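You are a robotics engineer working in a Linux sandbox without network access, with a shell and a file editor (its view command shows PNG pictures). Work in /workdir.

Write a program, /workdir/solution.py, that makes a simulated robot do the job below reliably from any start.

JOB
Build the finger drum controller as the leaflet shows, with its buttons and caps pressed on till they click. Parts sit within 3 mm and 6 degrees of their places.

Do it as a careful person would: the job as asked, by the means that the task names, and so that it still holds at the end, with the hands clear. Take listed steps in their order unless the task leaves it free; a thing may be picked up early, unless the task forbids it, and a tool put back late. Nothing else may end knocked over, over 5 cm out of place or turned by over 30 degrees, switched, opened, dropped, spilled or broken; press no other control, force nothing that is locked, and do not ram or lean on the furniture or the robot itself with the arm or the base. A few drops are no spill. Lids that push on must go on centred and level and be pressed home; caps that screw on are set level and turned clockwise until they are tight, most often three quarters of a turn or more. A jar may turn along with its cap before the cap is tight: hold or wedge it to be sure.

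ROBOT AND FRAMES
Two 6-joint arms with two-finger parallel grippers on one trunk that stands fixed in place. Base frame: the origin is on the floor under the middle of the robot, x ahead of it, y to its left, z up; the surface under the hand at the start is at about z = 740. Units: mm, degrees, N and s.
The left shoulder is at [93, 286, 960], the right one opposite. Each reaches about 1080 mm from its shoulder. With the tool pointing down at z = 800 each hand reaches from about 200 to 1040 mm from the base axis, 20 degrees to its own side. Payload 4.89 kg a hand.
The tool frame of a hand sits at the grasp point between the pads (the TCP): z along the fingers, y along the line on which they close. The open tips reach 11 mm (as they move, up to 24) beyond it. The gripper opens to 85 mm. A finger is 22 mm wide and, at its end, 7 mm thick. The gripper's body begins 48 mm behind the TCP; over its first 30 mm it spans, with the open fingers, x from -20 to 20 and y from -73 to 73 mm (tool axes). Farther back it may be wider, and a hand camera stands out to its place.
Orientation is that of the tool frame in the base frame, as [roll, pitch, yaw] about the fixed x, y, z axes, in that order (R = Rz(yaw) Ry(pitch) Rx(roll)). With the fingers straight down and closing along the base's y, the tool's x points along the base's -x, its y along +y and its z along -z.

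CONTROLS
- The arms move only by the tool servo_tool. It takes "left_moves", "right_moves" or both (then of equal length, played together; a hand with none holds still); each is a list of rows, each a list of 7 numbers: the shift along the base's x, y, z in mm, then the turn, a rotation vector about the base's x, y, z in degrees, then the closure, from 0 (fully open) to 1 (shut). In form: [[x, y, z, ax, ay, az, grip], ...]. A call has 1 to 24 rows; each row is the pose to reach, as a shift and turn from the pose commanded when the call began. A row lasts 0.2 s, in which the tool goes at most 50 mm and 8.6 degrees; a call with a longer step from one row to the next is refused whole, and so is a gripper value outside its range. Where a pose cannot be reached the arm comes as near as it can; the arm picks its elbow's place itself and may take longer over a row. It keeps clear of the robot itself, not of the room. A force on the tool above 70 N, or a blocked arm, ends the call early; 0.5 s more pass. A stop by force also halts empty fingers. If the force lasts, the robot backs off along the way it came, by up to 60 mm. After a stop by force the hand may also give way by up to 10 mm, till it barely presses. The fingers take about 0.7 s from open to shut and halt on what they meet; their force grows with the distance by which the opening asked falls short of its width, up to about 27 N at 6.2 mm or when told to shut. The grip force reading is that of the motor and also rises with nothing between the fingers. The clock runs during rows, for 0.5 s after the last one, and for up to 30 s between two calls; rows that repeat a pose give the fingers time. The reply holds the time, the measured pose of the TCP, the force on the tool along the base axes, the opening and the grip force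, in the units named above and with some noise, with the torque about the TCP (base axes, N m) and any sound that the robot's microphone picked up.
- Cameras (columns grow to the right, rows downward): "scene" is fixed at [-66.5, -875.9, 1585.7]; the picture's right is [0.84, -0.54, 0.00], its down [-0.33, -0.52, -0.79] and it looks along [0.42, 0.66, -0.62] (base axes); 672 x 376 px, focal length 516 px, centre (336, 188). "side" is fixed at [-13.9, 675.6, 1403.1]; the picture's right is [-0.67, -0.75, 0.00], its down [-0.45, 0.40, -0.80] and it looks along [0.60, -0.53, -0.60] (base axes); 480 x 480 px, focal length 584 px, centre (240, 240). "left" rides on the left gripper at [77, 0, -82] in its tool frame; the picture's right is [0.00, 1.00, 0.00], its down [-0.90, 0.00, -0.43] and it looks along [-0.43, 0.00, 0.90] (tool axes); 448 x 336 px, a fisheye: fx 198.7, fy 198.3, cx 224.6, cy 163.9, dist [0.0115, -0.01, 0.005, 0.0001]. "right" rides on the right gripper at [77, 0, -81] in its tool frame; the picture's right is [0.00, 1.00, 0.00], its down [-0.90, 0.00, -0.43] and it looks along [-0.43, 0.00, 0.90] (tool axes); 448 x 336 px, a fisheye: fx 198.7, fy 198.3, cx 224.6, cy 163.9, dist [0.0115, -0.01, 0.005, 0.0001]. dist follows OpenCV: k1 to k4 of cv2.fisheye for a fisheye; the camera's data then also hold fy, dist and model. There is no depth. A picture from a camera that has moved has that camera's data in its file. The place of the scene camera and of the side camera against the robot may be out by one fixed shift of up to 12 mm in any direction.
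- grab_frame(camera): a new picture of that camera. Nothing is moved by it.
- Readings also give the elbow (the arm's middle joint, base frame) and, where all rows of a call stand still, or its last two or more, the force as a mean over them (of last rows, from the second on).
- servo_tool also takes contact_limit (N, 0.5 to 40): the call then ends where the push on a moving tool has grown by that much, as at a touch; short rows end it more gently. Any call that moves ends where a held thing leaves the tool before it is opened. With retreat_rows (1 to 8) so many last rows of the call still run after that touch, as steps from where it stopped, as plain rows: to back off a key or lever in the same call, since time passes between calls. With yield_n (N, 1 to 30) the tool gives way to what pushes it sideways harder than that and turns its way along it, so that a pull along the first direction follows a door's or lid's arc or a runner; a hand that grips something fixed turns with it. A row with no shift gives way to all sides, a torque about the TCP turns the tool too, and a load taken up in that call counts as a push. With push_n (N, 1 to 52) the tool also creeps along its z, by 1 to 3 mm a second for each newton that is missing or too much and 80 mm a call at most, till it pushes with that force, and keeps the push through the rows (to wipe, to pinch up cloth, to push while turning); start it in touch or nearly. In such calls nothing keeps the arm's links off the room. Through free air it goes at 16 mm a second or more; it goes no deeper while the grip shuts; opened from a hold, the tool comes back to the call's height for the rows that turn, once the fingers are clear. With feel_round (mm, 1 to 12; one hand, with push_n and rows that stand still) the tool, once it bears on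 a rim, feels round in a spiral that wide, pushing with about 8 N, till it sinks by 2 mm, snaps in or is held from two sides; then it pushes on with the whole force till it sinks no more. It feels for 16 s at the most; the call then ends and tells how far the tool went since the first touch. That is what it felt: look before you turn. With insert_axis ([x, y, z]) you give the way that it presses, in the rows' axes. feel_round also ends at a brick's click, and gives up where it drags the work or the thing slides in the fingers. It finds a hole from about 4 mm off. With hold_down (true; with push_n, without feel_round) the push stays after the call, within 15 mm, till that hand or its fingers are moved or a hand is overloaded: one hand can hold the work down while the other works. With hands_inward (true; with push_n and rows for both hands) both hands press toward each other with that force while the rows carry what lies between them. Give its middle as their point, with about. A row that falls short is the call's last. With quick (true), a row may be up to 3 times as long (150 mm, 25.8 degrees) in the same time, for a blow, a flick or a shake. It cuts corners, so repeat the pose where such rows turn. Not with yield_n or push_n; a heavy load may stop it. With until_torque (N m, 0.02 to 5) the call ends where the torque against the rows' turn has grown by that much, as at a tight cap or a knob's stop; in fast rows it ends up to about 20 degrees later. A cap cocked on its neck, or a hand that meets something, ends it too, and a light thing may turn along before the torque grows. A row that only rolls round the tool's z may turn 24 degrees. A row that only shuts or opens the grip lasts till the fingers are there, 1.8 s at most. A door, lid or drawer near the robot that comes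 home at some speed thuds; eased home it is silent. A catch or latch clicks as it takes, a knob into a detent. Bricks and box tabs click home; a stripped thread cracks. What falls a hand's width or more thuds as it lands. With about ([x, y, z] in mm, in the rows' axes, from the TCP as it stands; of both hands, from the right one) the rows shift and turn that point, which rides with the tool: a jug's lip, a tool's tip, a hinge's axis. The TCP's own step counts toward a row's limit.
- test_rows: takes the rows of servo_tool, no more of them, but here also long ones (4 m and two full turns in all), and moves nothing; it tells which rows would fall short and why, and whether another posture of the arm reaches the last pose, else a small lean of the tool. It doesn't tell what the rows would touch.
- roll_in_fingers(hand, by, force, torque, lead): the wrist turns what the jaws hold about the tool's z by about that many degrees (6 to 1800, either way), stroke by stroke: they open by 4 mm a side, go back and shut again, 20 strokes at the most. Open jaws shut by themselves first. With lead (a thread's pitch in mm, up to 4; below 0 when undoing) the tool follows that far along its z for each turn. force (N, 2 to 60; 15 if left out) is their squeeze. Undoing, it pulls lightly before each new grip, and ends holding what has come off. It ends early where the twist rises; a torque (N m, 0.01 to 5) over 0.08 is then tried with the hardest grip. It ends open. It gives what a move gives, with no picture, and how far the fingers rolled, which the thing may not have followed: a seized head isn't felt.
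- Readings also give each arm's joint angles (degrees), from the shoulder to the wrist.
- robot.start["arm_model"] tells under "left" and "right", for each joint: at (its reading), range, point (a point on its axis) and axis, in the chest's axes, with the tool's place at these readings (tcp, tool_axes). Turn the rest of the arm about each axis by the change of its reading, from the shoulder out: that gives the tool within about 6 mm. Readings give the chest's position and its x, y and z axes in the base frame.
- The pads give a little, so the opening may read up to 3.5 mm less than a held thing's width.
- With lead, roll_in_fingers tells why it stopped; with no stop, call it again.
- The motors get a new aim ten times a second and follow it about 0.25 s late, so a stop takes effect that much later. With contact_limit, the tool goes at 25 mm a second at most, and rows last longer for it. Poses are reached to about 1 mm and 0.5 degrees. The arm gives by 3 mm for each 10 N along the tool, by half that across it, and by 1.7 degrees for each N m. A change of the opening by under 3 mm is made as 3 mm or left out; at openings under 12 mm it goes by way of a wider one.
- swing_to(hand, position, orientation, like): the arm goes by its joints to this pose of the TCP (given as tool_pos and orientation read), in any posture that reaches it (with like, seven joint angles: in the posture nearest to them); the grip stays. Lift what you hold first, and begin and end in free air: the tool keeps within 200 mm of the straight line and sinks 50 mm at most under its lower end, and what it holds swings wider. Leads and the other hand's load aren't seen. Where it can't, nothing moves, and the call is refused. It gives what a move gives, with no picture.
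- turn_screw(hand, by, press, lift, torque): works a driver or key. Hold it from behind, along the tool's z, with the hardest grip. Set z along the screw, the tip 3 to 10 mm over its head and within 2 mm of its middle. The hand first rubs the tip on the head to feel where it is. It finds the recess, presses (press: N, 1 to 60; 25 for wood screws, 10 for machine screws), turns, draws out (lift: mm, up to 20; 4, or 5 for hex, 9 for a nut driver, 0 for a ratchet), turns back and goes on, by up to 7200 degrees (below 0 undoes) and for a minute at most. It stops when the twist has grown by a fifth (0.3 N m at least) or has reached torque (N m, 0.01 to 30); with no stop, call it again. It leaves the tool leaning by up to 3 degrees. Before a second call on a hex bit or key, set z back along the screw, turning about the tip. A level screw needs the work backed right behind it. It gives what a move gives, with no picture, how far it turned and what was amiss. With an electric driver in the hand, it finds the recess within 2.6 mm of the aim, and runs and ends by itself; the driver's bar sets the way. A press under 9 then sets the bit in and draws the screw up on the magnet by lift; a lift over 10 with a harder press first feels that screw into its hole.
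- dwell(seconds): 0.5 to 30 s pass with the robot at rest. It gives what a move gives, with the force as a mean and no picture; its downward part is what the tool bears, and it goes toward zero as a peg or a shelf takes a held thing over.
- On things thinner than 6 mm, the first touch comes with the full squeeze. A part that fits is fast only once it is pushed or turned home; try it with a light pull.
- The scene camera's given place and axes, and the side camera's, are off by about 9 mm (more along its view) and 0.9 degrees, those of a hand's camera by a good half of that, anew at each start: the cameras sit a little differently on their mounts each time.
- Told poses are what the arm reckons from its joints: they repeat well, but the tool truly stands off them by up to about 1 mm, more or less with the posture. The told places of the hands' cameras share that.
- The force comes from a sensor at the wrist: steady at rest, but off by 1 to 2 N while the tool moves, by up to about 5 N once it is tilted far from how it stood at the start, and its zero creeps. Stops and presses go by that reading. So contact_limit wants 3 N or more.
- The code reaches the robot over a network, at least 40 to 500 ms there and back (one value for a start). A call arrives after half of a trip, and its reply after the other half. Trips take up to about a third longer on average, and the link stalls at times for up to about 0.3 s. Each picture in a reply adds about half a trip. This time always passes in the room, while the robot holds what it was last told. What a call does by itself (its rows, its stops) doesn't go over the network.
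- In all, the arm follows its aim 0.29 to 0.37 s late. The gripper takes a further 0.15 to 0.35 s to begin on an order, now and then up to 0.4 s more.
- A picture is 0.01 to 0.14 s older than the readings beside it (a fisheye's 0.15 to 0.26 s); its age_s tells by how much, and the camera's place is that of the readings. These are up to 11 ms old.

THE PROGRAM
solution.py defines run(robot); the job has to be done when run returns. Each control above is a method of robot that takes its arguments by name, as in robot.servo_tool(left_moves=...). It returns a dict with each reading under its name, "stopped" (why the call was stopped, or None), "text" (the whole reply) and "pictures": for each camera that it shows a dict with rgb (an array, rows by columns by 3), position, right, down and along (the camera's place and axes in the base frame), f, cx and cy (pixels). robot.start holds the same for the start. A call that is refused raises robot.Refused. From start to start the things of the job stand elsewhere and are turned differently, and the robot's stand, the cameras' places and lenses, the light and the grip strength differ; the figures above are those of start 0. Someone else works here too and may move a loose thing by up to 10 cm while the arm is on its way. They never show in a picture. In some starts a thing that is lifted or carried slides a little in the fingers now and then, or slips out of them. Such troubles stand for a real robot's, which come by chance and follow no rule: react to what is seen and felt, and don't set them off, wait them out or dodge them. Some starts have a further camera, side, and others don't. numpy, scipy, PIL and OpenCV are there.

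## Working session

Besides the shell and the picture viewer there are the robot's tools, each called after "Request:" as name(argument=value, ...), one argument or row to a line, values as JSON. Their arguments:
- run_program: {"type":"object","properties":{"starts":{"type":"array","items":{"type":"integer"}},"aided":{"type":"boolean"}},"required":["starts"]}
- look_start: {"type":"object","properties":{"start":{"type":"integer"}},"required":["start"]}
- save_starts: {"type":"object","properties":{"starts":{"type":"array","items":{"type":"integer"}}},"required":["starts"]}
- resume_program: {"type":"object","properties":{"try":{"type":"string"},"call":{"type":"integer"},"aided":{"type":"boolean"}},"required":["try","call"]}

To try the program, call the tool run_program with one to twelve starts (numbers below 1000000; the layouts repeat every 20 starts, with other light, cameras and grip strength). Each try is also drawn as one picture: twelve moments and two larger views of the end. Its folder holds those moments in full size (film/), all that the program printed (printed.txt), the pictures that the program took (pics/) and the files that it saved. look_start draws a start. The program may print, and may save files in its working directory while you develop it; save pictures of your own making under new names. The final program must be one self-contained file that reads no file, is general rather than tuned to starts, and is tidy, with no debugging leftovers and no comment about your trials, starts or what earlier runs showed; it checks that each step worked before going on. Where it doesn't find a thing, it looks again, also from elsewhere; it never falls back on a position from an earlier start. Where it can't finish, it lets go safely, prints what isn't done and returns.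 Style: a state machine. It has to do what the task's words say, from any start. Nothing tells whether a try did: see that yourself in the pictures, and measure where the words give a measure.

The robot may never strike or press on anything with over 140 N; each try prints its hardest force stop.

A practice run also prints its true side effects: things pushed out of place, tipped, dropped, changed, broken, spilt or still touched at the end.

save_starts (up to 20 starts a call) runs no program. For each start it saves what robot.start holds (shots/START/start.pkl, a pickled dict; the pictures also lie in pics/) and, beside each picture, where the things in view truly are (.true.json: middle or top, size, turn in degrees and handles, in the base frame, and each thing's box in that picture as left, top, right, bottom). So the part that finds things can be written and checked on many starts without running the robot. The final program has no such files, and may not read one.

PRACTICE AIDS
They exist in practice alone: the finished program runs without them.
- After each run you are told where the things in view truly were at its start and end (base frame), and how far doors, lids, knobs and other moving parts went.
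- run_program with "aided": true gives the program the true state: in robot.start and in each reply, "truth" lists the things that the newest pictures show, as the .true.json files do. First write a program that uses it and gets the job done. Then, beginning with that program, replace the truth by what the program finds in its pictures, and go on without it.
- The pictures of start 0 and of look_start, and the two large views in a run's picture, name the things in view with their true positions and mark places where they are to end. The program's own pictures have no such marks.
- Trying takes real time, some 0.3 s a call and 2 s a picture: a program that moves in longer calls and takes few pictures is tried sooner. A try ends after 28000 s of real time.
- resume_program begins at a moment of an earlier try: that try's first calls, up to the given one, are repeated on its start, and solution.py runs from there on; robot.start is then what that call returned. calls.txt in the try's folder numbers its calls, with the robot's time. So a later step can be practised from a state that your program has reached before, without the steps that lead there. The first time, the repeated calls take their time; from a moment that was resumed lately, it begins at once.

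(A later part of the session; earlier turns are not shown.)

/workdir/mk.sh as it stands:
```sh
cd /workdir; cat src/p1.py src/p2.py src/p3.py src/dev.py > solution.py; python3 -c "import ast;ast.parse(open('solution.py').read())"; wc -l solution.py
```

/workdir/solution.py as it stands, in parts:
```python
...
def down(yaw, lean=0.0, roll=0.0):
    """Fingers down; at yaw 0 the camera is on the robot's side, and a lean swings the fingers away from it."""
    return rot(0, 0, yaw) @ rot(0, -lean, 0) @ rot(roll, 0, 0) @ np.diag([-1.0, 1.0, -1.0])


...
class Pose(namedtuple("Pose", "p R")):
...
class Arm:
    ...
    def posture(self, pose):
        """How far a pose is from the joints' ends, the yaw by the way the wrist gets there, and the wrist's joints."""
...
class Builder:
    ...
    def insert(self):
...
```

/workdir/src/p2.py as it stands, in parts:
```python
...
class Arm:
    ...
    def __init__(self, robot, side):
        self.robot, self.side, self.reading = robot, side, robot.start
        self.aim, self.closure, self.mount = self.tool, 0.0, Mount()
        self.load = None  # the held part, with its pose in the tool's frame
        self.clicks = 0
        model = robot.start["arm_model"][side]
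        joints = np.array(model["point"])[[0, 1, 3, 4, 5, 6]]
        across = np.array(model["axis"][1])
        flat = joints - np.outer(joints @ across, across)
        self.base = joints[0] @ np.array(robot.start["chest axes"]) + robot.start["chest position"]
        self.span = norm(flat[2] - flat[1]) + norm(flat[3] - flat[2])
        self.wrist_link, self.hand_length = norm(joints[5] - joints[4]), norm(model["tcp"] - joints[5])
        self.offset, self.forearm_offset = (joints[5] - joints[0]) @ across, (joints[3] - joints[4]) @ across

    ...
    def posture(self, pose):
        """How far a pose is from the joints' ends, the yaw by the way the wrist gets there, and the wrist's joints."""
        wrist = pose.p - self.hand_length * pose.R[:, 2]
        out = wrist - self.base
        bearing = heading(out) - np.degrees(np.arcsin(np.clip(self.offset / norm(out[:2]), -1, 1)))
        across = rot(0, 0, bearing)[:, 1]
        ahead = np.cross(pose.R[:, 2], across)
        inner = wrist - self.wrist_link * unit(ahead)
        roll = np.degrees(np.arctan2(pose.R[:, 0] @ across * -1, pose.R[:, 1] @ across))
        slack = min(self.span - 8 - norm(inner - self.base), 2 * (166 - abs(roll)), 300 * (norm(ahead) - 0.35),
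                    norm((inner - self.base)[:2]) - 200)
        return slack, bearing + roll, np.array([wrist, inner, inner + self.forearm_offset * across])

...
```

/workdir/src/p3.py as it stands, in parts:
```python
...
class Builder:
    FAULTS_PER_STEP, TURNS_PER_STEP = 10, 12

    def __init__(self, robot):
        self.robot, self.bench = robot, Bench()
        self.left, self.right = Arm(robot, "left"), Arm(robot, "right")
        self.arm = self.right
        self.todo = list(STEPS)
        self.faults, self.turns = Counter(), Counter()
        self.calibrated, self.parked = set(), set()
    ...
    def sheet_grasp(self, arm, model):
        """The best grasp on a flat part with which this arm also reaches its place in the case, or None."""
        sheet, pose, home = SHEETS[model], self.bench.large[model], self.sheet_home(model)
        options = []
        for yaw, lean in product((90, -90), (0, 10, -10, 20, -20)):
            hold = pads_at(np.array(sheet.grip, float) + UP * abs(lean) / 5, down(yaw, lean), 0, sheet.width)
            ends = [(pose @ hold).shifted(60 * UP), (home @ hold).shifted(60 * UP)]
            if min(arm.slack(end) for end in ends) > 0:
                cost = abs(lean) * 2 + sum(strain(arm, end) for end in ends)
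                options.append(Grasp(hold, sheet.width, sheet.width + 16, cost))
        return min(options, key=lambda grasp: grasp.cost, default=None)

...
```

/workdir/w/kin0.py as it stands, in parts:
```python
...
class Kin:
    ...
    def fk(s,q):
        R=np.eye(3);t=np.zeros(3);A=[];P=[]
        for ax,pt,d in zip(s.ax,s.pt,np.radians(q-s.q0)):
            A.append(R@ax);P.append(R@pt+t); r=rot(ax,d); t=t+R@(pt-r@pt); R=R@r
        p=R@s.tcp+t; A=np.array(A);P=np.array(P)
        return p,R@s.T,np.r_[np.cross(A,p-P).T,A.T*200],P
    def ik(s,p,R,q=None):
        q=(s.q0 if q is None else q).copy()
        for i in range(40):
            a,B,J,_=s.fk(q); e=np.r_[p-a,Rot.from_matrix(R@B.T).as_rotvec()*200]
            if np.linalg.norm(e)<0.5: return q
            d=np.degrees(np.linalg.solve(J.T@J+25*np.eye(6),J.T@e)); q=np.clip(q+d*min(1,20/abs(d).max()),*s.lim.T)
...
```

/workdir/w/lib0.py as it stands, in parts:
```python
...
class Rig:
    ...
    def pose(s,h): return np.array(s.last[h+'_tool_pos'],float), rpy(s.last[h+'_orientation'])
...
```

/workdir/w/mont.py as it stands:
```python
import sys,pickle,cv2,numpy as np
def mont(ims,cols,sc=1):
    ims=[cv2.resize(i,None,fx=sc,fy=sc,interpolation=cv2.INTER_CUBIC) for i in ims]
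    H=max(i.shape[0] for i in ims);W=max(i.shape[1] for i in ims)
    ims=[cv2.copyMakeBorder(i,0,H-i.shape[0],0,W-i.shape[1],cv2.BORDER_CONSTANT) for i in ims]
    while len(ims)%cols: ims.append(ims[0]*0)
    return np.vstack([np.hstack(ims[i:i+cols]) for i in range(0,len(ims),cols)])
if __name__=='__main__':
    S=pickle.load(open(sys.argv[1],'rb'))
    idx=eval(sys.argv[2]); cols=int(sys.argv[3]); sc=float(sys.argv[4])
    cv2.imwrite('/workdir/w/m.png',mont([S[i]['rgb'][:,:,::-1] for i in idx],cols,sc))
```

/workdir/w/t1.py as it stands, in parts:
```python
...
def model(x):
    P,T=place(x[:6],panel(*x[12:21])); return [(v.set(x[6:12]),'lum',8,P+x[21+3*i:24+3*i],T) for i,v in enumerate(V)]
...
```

```bash
cd /workdir; wc -l src/*; cat > w/tk.py <<'E'
import sys,pickle
sys.path.insert(0,'/workdir'); sys.path.insert(0,'/workdir/w')
from solution import *
from kin0 import Kin
class R: start=pickle.load(open('/workdir/shots/7/start.pkl','rb'))
for h in('left','right'):
    a=Arm(R,h); K=Kin(R.start,h); print(a.base,a.span,a.wrist_link,a.hand_length,a.offset,a.forearm_offset)
    for p,y,l in(([600,0,850],0,0),([600,0,850],90,0),([600,0,850],-90,20),([500,100,800],90,-65),([500,100,800],0,-65),([803,-5,876],0,-15)):
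        P=Pose(np.array(p,float),down(y,l)); q=K.ik(P.p,P.R); s,yy,J=a.posture(P)
        print(h,p,y,l,'slack %.0f yaw %.0f'%(s,yy),None if q is None else q.round(0),J[2].round(0),None if q is None else K.fk(q)[3][3].round(0))
E
python3 w/tk.py
```

```text
   34 src/dev.py
  480 src/p1.py
  333 src/p2.py
  658 src/p3.py
 1505 total
[ 60.07 419.98 960.1 ] 816.9238486726975 141.45140508315913 142.10007037295938 -133.97309999999996 126.98978000000002
left [600, 0, 850] 0 0 slack 195 yaw 0 [ 27.  35.  88. 123.  90.  27.] [530. 177. 992.] [ 567.  158. 1092.]
left [600, 0, 850] 90 0 slack 99 yaw 90 [ 27.  35.  89. 124.  90. 117.] [530. 177. 992.] [ 567.  158. 1092.]
left [600, 0, 850] -90 20 slack 180 yaw -89 [ 20.  32.  99. 138.  71. -69.] [520. 220. 964.] [ 550.  236. 1065.]
left [500, 100, 800] 90 -65 slack 26 yaw 100 [ -4.  36. 132. 159.  25.  80.] [381. 372. 823.] [392. 438. 919.]
left [500, 100, 800] 0 -65 slack 184 yaw -10 [15. 55. 68. 59. 76.  7.] [608. 240. 987.] [711. 234. 992.]
left [803, -5, 876] 0 -15 slack 51 yaw -1 None [ 754.  161. 1048.] None
[  59.73 -420.02  960.1 ] 816.9540091896725 141.4716225961942 142.10017593233306 134.01752 -127.05258999999998
right [600, 0, 850] 0 0 slack 195 yaw 0 [ 27.  35.  88. 123.  90.  27.] [ 530. -177.  992.] [ 567. -158. 1092.]
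right [600, 0, 850] 90 0 slack 195 yaw 90 [ 27.  35.  88. 123.  90. -63.] [ 530. -177.  992.] [ 567. -158. 1092.]
right [600, 0, 850] -90 20 slack 89 yaw -92 [ 33.  41.  76. 107. 107. 124.] [ 543. -131. 1009.] [ 585.  -77. 1097.]
right [500, 100, 800] 90 -65 slack 100 yaw 68 [ 50.  76.  25.  42. 125. -19.] [538.  85. 979.] [564. 198. 988.]
right [500, 100, 800] 0 -65 slack 105 yaw 17 [29. 72. 33. 43. 64. 13.] [639. -44. 984.] [740. -34. 991.]
right [803, -5, 876] 0 -15 slack 56 yaw 1 None [ 752. -170. 1048.] None
```

```bash
cd /workdir; python3 - <<'E'
s=open('src/p2.py').read()
s=s.replace('''        self.wrist_link, self.hand_length = norm(joints[5] - joints[4]), norm(model["tcp"] - joints[5])
''','''        self.wrist_link = abs((joints[5] - joints[4]) @ model["axis"][5])
        self.hand_length = abs((model["tcp"] - joints[4]) @ model["axis"][6])
''')
s=s.replace('''min(self.span - 8 - norm(inner - self.base), 2''','''min(self.span - 8 - stretch, 2''').replace('''300 * (norm(ahead) - 0.35),
                    norm((inner - self.base)[:2]) - 200)''','''300 * (norm(ahead) - 0.35), stretch - 250)''')
s=s.replace('''        roll = np.degrees(np.arctan2(pose.R[:, 0] @ across * -1,''','''        stretch = norm(inner - self.base - self.offset * across)
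        roll = np.degrees(np.arctan2(-pose.R[:, 0] @ across,''')
open('src/p2.py','w').write(s)
E
sh mk.sh; python3 w/tk.py
```

```text
1506 solution.py
[ 60.07 419.98 960.1 ] 816.9238486726975 100.01704999999993 242.12839999999997 -133.97309999999996 126.98978000000002
left [600, 0, 850] 0 0 slack 195 yaw 0 [ 27.  35.  88. 123.  90.  27.] [ 567.  158. 1092.] [ 567.  158. 1092.]
left [600, 0, 850] 90 0 slack 99 yaw 90 [ 27.  35.  89. 124.  90. 117.] [ 567.  158. 1092.] [ 567.  158. 1092.]
left [600, 0, 850] -90 20 slack 179 yaw -89 [ 20.  32.  99. 138.  71. -69.] [ 550.  236. 1065.] [ 550.  236. 1065.]
left [500, 100, 800] 90 -65 slack 23 yaw 84 [ -4.  36. 132. 159.  25.  80.] [392. 438. 919.] [392. 438. 919.]
left [500, 100, 800] 0 -65 slack 131 yaw -9 [15. 55. 68. 59. 76.  7.] [711. 234. 992.] [711. 234. 992.]
left [803, -5, 876] 0 -15 slack -14 yaw -1 None [ 816.  147. 1134.] None
[  59.73 -420.02  960.1 ] 816.9540091896725 100.06507000000003 242.11156 134.01752 -127.05258999999998
right [600, 0, 850] 0 0 slack 195 yaw 0 [ 27.  35.  88. 123.  90.  27.] [ 567. -158. 1092.] [ 567. -158. 1092.]
right [600, 0, 850] 90 0 slack 195 yaw 90 [ 27.  35.  88. 123.  90. -63.] [ 567. -158. 1092.] [ 567. -158. 1092.]
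right [600, 0, 850] -90 20 slack 84 yaw -92 [ 33.  41.  76. 107. 107. 124.] [ 585.  -77. 1097.] [ 585.  -77. 1097.]
right [500, 100, 800] 90 -65 slack 10 yaw 70 [ 50.  76.  25.  42. 125. -19.] [565. 198. 988.] [564. 198. 988.]
right [500, 100, 800] 0 -65 slack 26 yaw 16 [29. 72. 33. 43. 64. 13.] [740. -34. 991.] [740. -34. 991.]
right [803, -5, 876] 0 -15 slack -9 yaw 1 None [ 815. -156. 1134.] None
```

Request:
run_program(
  starts=[3],
  aided=true,
)

```text
start 3: the program ran to its end; ended at 492 s after 210 calls; force stops 0; side effects: none; picture: runs/013_start3/film.png
truly, at the start (base frame, mm): controller case middle [638.0, 125.0, 766.0], turned -90.0 degrees; green circuit board middle [643.0, -137.0, 766.0], turned -90.0 degrees; cream top panel middle [638.0, 390.0, 765.0], turned -90.0 degrees; red arcade button middle [366.0, 240.0, 753.0], turned 41.0 degrees; yellow arcade button middle [380.0, 449.0, 753.0], turned -145.0 degrees; blue arcade button middle [300.0, 274.0, 753.0], turned -173.0 degrees; blue arcade button middle [367.0, 305.0, 753.0], turned 159.0 degrees; red arcade button middle [490.0, 343.0, 762.0], turned 38.0 degrees; yellow arcade button middle [391.0, 171.0, 753.0], turned -11.0 degrees; silver encoder cap middle [484.0, 68.0, 757.0], turned 134.0 degrees; silver encoder cap middle [511.0, -11.0, 757.0], turned 114.0 degrees; silver encoder cap middle [382.0, -84.0, 748.0], turned 175.0 degrees; silver encoder cap middle [498.0, -192.0, 757.0], turned -76.0 degrees; orange fader cap middle [385.0, -241.0, 747.0], turned 127.0 degrees; grey project board middle [593.0, 125.0, 748.0], turned -90.0 degrees; controller leaflet middle [868.0, 37.0, 873.0], turned -92.0 degrees
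truly, at the end (base frame, mm): controller case middle [638.0, 125.0, 766.0], turned -90.0 degrees; green circuit board middle [581.0, -168.0, 766.0], turned -90.0 degrees; cream top panel middle [638.0, 390.0, 765.0], turned -90.0 degrees; red arcade button middle [366.0, 240.0, 753.0], turned 41.0 degrees; yellow arcade button middle [380.0, 449.0, 753.0], turned -145.0 degrees; blue arcade button middle [300.0, 274.0, 753.0], turned -173.0 degrees; blue arcade button middle [367.0, 305.0, 753.0], turned 159.0 degrees; red arcade button middle [490.0, 343.0, 762.0], turned 38.0 degrees; yellow arcade button middle [391.0, 171.0, 753.0], turned -11.0 degrees; silver encoder cap middle [484.0, 68.0, 757.0], turned 134.0 degrees; silver encoder cap middle [511.0, -11.0, 757.0], turned 114.0 degrees; silver encoder cap middle [382.0, -84.0, 748.0], turned 175.0 degrees; silver encoder cap middle [498.0, -192.0, 757.0], turned -76.0 degrees; orange fader cap middle [385.0, -241.0, 747.0], turned 127.0 degrees; cooler power button middle [589.0, -613.0, 760.0], slid to -0.0 (shut 0.0, open 1.0); cooler speed button middle [618.0, -582.0, 760.0], slid to -0.0 (shut 0.0, open 1.0)
truly, parts that move: cooler power button slides from 0 (shut) to 1 (open) mm: -0 at the start, -0 to -0 on the way, -0 at the end; cooler speed button slides from 0 (shut) to 1 (open) mm: -0 at the start, -0 to -0 on the way, -0 at the end; cooler swing button slides from 0 (shut) to 1 (open) mm: -0 at the start, -0 to -0 on the way, -0 at the end
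TAKE_SHEET: the fingers closed to 23.9 mm, not on the circuit board
TAKE_SHEET: the fingers closed to 23.9 mm, not on the circuit board
TAKE_SHEET: the fingers closed to 23.9 mm, not on the circuit board
TAKE_SHEET: the fingers closed to 23.9 mm, not on the circuit board
TAKE_SHEET: the fingers closed to 23.9 mm, not on the circuit board
TAKE_SHEET: the fingers closed to 23.9 mm, not on the circuit board
TAKE_SHEET: the fingers closed to 23.9 mm, not on the circuit board
TAKE_SHEET: the fingers closed to 23.9 mm, not on the circuit board
TAKE_SHEET: the fingers closed to 23.9 mm, not on the circuit board
TAKE_SHEET: the fingers closed to 23.9 mm, not on the circuit board
Not done: circuit board, top panel, red button, yellow button, blue button, blue button, red button, yellow button, encoder cap, encoder cap, encoder cap, encoder cap, fader cap
```

```bash
cd /workdir; head -50 runs/013_start3/log.txt | cut -c1-220
```

```text
  == FIND_KIT #0 cpu 0
  seek top panel [639.7  390.59 763.  ] -90.00 0.77
  seek case [930.06  40.86 788.  ] 66.00 0.01
  seek case [638.72 124.47 786.  ] -90.00 0.77
  seek circuit board [ 643.07 -138.63  755.7 ] -90.00 0.72
  == CALIBRATE #10 cpu 17
  calibrate [ 4.27 -3.47  2.96  0.02 -0.42  0.45] [ 590.34 -156.87  750.16] -89.61 0.95
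     #23 [564.4, -156.8, 774.3] [0.0, 0.3, 1.1] 0.00 TOUCH
  calibrate [ 4.26 -3.51  3.11  0.02 -0.41  0.44] [ 590.34 -156.87  750.  ] 0.95
  calibrate [-1.05 -3.09 -0.92 -0.06 -0.23  0.43] [638.1  390.4  759.55] -90.39 1.00
     #38 [611.8, 342.9, 784.1] [0.8, -1.6, 2.6] 0.00 TOUCH
  calibrate [-1.03 -3.05 -1.15 -0.06 -0.23  0.44] [638.1 390.4 759.8] 1.00
  == SURVEY #39 cpu 29
  board [592.14 126.7  748.55] -90.11 0.07
  survey 
   red button [366. 242. 753.] 0 
   red button [489. 344. 762.] 0 
   yellow button [380. 450. 753.] 0 
   blue button [300. 276. 753.] 0 
   blue button [367. 307. 753.] 0 
   yellow button [390. 173. 753.] 0 
   fader cap [ 385. -239.  747.] 0 
   encoder cap [509. -10. 757.] 0 
   encoder cap [484.  69. 757.] 0 
   encoder cap [ 497. -191.  757.] 0 
   encoder cap [381. -82. 748.] 0
  == NEXT_STEP #52 cpu 62
  == TAKE_SHEET #52 cpu 62
  measure case [637.55 126.24 782.  ] -90.27 0.44 0.67 0.81
  measure circuit board [ 590.52 -157.29  750.19] -89.61 0.35 0.71 0.99
  seated? [283.85 -45.94  -8.29] [-0.37  0.17  0.65]
  before grasp [ 590.41 -156.99  750.2 ] -89.58 0.94
  !!!! Fault('the fingers closed to 23.9 mm, not on the circuit board')
  == RECOVER #65 cpu 73
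  == NEXT_STEP #68 cpu 73
  == TAKE_SHEET #68 cpu 73
  measure case [637.67 125.94 781.79] -90.27 0.36 0.68 0.85
  measure circuit board [ 590.29 -156.33  750.09] -89.65 0.38 0.71 0.98
  seated? [282.6  -46.19  -8.17] [-0.12  0.14  0.62]
  before grasp [ 590.51 -156.16  750.32] -89.64 0.95
  !!!! Fault('the fingers closed to 23.9 mm, not on the circuit board')
  == RECOVER #81 cpu 84
  == NEXT_STEP #84 cpu 84
  == TAKE_SHEET #84 cpu 84
  measure case [637.85 125.87 781.79] -90.30 0.31 0.68 0.84
  measure circuit board [ 590.31 -155.71  750.06] -89.65 0.37 0.70 0.98
  seated? [281.93 -46.19  -8.24] [-0.28  0.16  0.65]
  before grasp [ 590.33 -155.93  750.43] -89.59 0.95
  !!!! Fault('the fingers closed to 23.9 mm, not on the circuit board')
  == RECOVER #97 cpu 94
```

```bash
cd /workdir; sed -i 's/for yaw, lean in product((90, -90), (0, 10, -10, 20, -20))/for yaw, lean in product((0, 180), (0, 10, -10, 20, -20))/' src/p3.py; sed -i 's/FAULTS_PER_STEP, TURNS_PER_STEP = 10, 12/FAULTS_PER_STEP, TURNS_PER_STEP = 4, 6/' src/p3.py; sh mk.sh
```

```text
1506 solution.py
```

Request:
run_program(
  starts=[23],
  aided=true,
)

```text
start 23: the program ran to its end; ended at 809 s after 300 calls; force stops 0; side effects: none; picture: runs/014_start23/film.png
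truly, at the start (base frame, mm): controller case middle [638.0, 125.0, 766.0], turned -90.0 degrees; green circuit board middle [643.0, -137.0, 766.0], turned -90.0 degrees; cream top panel middle [638.0, 390.0, 765.0], turned -90.0 degrees; red arcade button middle [366.0, 240.0, 753.0], turned 41.0 degrees; yellow arcade button middle [380.0, 449.0, 753.0], turned -145.0 degrees; blue arcade button middle [300.0, 274.0, 753.0], turned -173.0 degrees; blue arcade button middle [367.0, 305.0, 753.0], turned 159.0 degrees; red arcade button middle [490.0, 343.0, 762.0], turned 38.0 degrees; yellow arcade button middle [391.0, 171.0, 753.0], turned -11.0 degrees; silver encoder cap middle [484.0, 68.0, 757.0], turned 134.0 degrees; silver encoder cap middle [511.0, -11.0, 757.0], turned 114.0 degrees; silver encoder cap middle [382.0, -84.0, 748.0], turned 175.0 degrees; silver encoder cap middle [498.0, -192.0, 757.0], turned -76.0 degrees; orange fader cap middle [385.0, -241.0, 747.0], turned 127.0 degrees; teal band t-shirt middle [628.0, 719.0, 776.0], its own corners (two of the hem, then the upper outer ends) [[623.0, 798.0, 745.0], [631.0, 726.0, 745.0], [529.0, 669.0, 745.0], [704.0, 773.0, 745.0]], the middle of its top edge [605.0, 635.0, 749.0], 21% lying open; shirt basket middle [618.0, 722.0, 785.0], turned 180.0 degrees
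truly, at the end (base frame, mm): controller case middle [636.0, 120.0, 766.0], turned -91.0 degrees; green circuit board middle [646.0, -136.0, 766.0], turned -90.0 degrees; cream top panel middle [639.0, 390.0, 765.0], turned -90.0 degrees; red arcade button middle [366.0, 240.0, 753.0], turned 41.0 degrees; yellow arcade button middle [380.0, 449.0, 753.0], turned -145.0 degrees; blue arcade button middle [300.0, 274.0, 753.0], turned -173.0 degrees; blue arcade button middle [367.0, 305.0, 753.0], turned 159.0 degrees; red arcade button middle [491.0, 343.0, 762.0], turned 38.0 degrees; yellow arcade button middle [391.0, 171.0, 753.0], turned -11.0 degrees; silver encoder cap middle [485.0, 68.0, 757.0], turned 134.0 degrees; silver encoder cap middle [512.0, -11.0, 757.0], turned 114.0 degrees; silver encoder cap middle [382.0, -84.0, 748.0], turned 175.0 degrees; silver encoder cap middle [499.0, -192.0, 757.0], turned -76.0 degrees; orange fader cap middle [385.0, -241.0, 747.0], turned 127.0 degrees; cooler power button middle [589.0, -613.0, 760.0], slid to -0.0 (shut 0.0, open 1.0); cooler speed button middle [618.0, -582.0, 760.0], slid to -0.0 (shut 0.0, open 1.0)
truly, parts that move: cooler power button slides from 0 (shut) to 1 (open) mm: -0 at the start, -0 to -0 on the way, -0 at the end; cooler speed button slides from 0 (shut) to 1 (open) mm: -0 at the start, -0 to -0 on the way, -0 at the end; cooler swing button slides from 0 (shut) to 1 (open) mm: -0 at the start, -0 to -0 on the way, -0 at the end; cooler cool button slides from 0 (shut) to 1 (open) mm: -0 at the start, -0 to -0 on the way, -0 at the end
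SEAT_SHEET: the circuit board does not go in
SEAT_SHEET: the circuit board does not go in
SEAT_SHEET: the circuit board does not go in
SEAT_SHEET: the circuit board does not go in
Not done: circuit board, top panel, red button, yellow button, blue button, blue button, red button, yellow button, encoder cap, encoder cap, encoder cap, encoder cap, fader cap
```

```bash
cd /workdir; awk '/TAKE_SHEET/{f=1} f' runs/014_start23/log.txt | head -52 | cut -c1-250
cat > w/rec.py <<'E'
import sys,pickle
sys.path.insert(0,'/workdir'); sys.path.insert(0,'/workdir/w')
from solution import *
from mont import mont
def load(run):
    import glob
    return pickle.load(open(glob.glob(f'/workdir/runs/{run}*/rec.pkl')[0],'rb'))
def show(R,a,b,name=None):
    for i in range(a,b+1):
        n,kw,r=R[i-1]
        if n=='grab_frame':
            print(i,'pic',kw['camera'],[(t['name'][:9],t['centre'],t['yaw'],t['tilt']) for t in r.get('truth',[]) if name and any(w in t['name'] for w in name.split(','))])
        else:
            h='left' if 'left_moves' in kw else 'right'; rows=kw[h+'_moves']
            print(i,h[0],len(rows),np.round(rows[-1],1),*[f'{k[:4]}={v}' for k,v in kw.items() if 'moves' not in k],'->',r[h+'_tool_pos'],r[h+'_orientation'],'F',r[h+'_wrist_force'],r[h+'_opening'],'STOP' if r['stopped'] else '')
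def pics(R,idx,cols=4,sc=1):
    cv2.imwrite('/workdir/w/m.png',mont([list(R[i-1][2]['pictures'].values())[0]['rgb'][:,:,::-1] for i in idx],cols,sc))
if __name__=='__main__':
    st,R=load(sys.argv[1]); a,b=int(sys.argv[2]),int(sys.argv[3]); show(R,a,b,sys.argv[4] if len(sys.argv)>4 else None)
    idx=[i for i in range(a,b+1) if R[i-1][0]=='grab_frame']
    if idx: pics(R,idx[:12],min(4,len(idx)))
E
```

```text
  == TAKE_SHEET #52 cpu 66
  measure case [637.04 124.73 781.93] -89.99 0.27 0.64 0.78
  measure circuit board [ 641.87 -137.19  749.81] -90.00 0.11 0.69 0.97
  seated? [261.93   4.63  -9.75] [-0.37 -0.08 -0.01]
  before grasp [ 641.64 -137.44  749.94] -90.00 1.00
  == SEAT_SHEET #66 cpu 76
  in hand [-1.2   0.67  0.08] [ 0.07 -0.14 -0.15] 0.96
  in hand [-0.46 -0.93  0.92] [-0.23 -0.5   0.12] 0.92
  in hand [-0.18  0.26  0.32] [ 0.17  0.18 -0.02] 0.82
     #74 [660.6, 120.3, 786.8] [-0.5, 0.0, -0.3] 14.00 TOUCH
  in hand [-0.06  0.05 -0.4 ] [-0.12 -0.12 -0.05] 0.83
  seated? [ 0.27 -0.28  1.63] [ 0.02 -0.08  0.  ]
     #76 [661.6, 120.3, 784.2] [-5.7, 1.8, 4.0] 14.00 the right tool went since the first touch: [1.2, 0.1, -2.1]
  in hand [0.59 0.23 2.6 ] [ 0.77 -0.29  0.35] 0.84
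  seated? [0.02 1.18 1.75] [-0.1   0.08 -0.35]
  in hand [-0.3  -0.57 -0.98] [-0.12 -0.17 -0.17] 0.92
  in hand [0.28 0.26 0.56] [ 0.02  0.16 -0.02] 0.86
     #84 [661.1, 121.1, 784.5] [-0.7, -0.2, 0.2] 14.00 TOUCH
  in hand [-0.11  0.06  0.12] [-0.    0.04 -0.1 ] 0.83
  seated? [-0.38  0.57  1.7 ] [-0.02 -0.02 -0.24]
     #86 [661.9, 121.5, 784.4] [-0.9, 0.1, 0.7] 14.00 the right tool went since the first touch: [0.8, 0.4, -0.1] stopped in row 8 (right hand): it sank and bears again, or is held from two sides; the commanded pose is now the measured one
  in hand [-0.16 -0.27 -0.3 ] [-0.02 -0.04 -0.2 ] 0.82
  seated? [-0.47  1.19  1.31] [ 0.02  0.06 -0.24]
  in hand [0.22 0.22 0.05] [-0.31 -0.13  0.02] 0.92
  in hand [-0.15  0.24  0.43] [ 0.12  0.32 -0.01] 0.88
     #94 [661.1, 120.7, 784.5] [-0.7, -0.6, -0.1] 14.00 TOUCH
  in hand [ 0.37 -0.37 -0.41] [ 0.   -0.07  0.01] 0.82
  seated? [0.31 0.86 1.45] [-0.   -0.03  0.08]
     #96 [660.8, 120.2, 784.5] [-0.7, 1.4, 5.0] 14.00 the right tool went since the first touch: [-0.3, -0.5, 0.0]
  in hand [-0.16 -0.19  0.32] [0.23 0.19 0.45] 0.88
  seated? [0.69 0.55 1.67] [ 0.01 -0.1  -0.56]
  in hand [-0.19  0.03  0.16] [ 0.07 -0.32 -0.11] 0.95
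  in hand [-0.36 -0.07  0.15] [-0.09  0.41 -0.05] 0.87
     #104 [660.8, 120.6, 789.7] [0.0, -0.9, -1.5] 14.00 TOUCH
  in hand [ 0.17  0.15 -0.11] [-0.25  0.19 -0.08] 0.88
  seated? [0.1  0.22 7.07] [-0.17  0.23 -0.41]
     #106 [660.7, 120.8, 784.4] [-5.2, -1.1, 5.9] 14.40 the right tool went since the first touch: [-0.6, -0.1, -0.1]
  in hand [ 0.17  0.33 -0.36] [-0.05 -0.37 -0.83] 0.84
  seated? [0.19 0.1  1.46] [-0.   -0.12 -0.04]
  !!!! Fault('the circuit board does not go in')
  == RECOVER #108 cpu 77
     #112 [666.6, -140.7, 774.8] [-0.4, -0.3, 0.6] 14.00 TOUCH
  == NEXT_STEP #114 cpu 77
  == TAKE_SHEET #114 cpu 77
  measure case [637.56 124.27 781.88] -89.93 0.45 0.67 0.81
  measure circuit board [ 643.4  -137.22  749.6 ] -88.98 0.25 0.68 0.97
  seated? [261.45   5.27 -10.38] [-0.67 -0.01  0.95]
  before grasp [ 643.05 -137.09  749.86] -89.01 1.00
  == SEAT_SHEET #128 cpu 88
  in hand [-0.7   0.46  0.29] [ 0.09 -0.15 -0.11] 0.96
  in hand [-0.61 -0.65  0.91] [-0.1  -0.39  0.23] 0.92
  in hand [-0.16  0.4   0.4 ] [ 0.12  0.26 -0.14] 0.84
```

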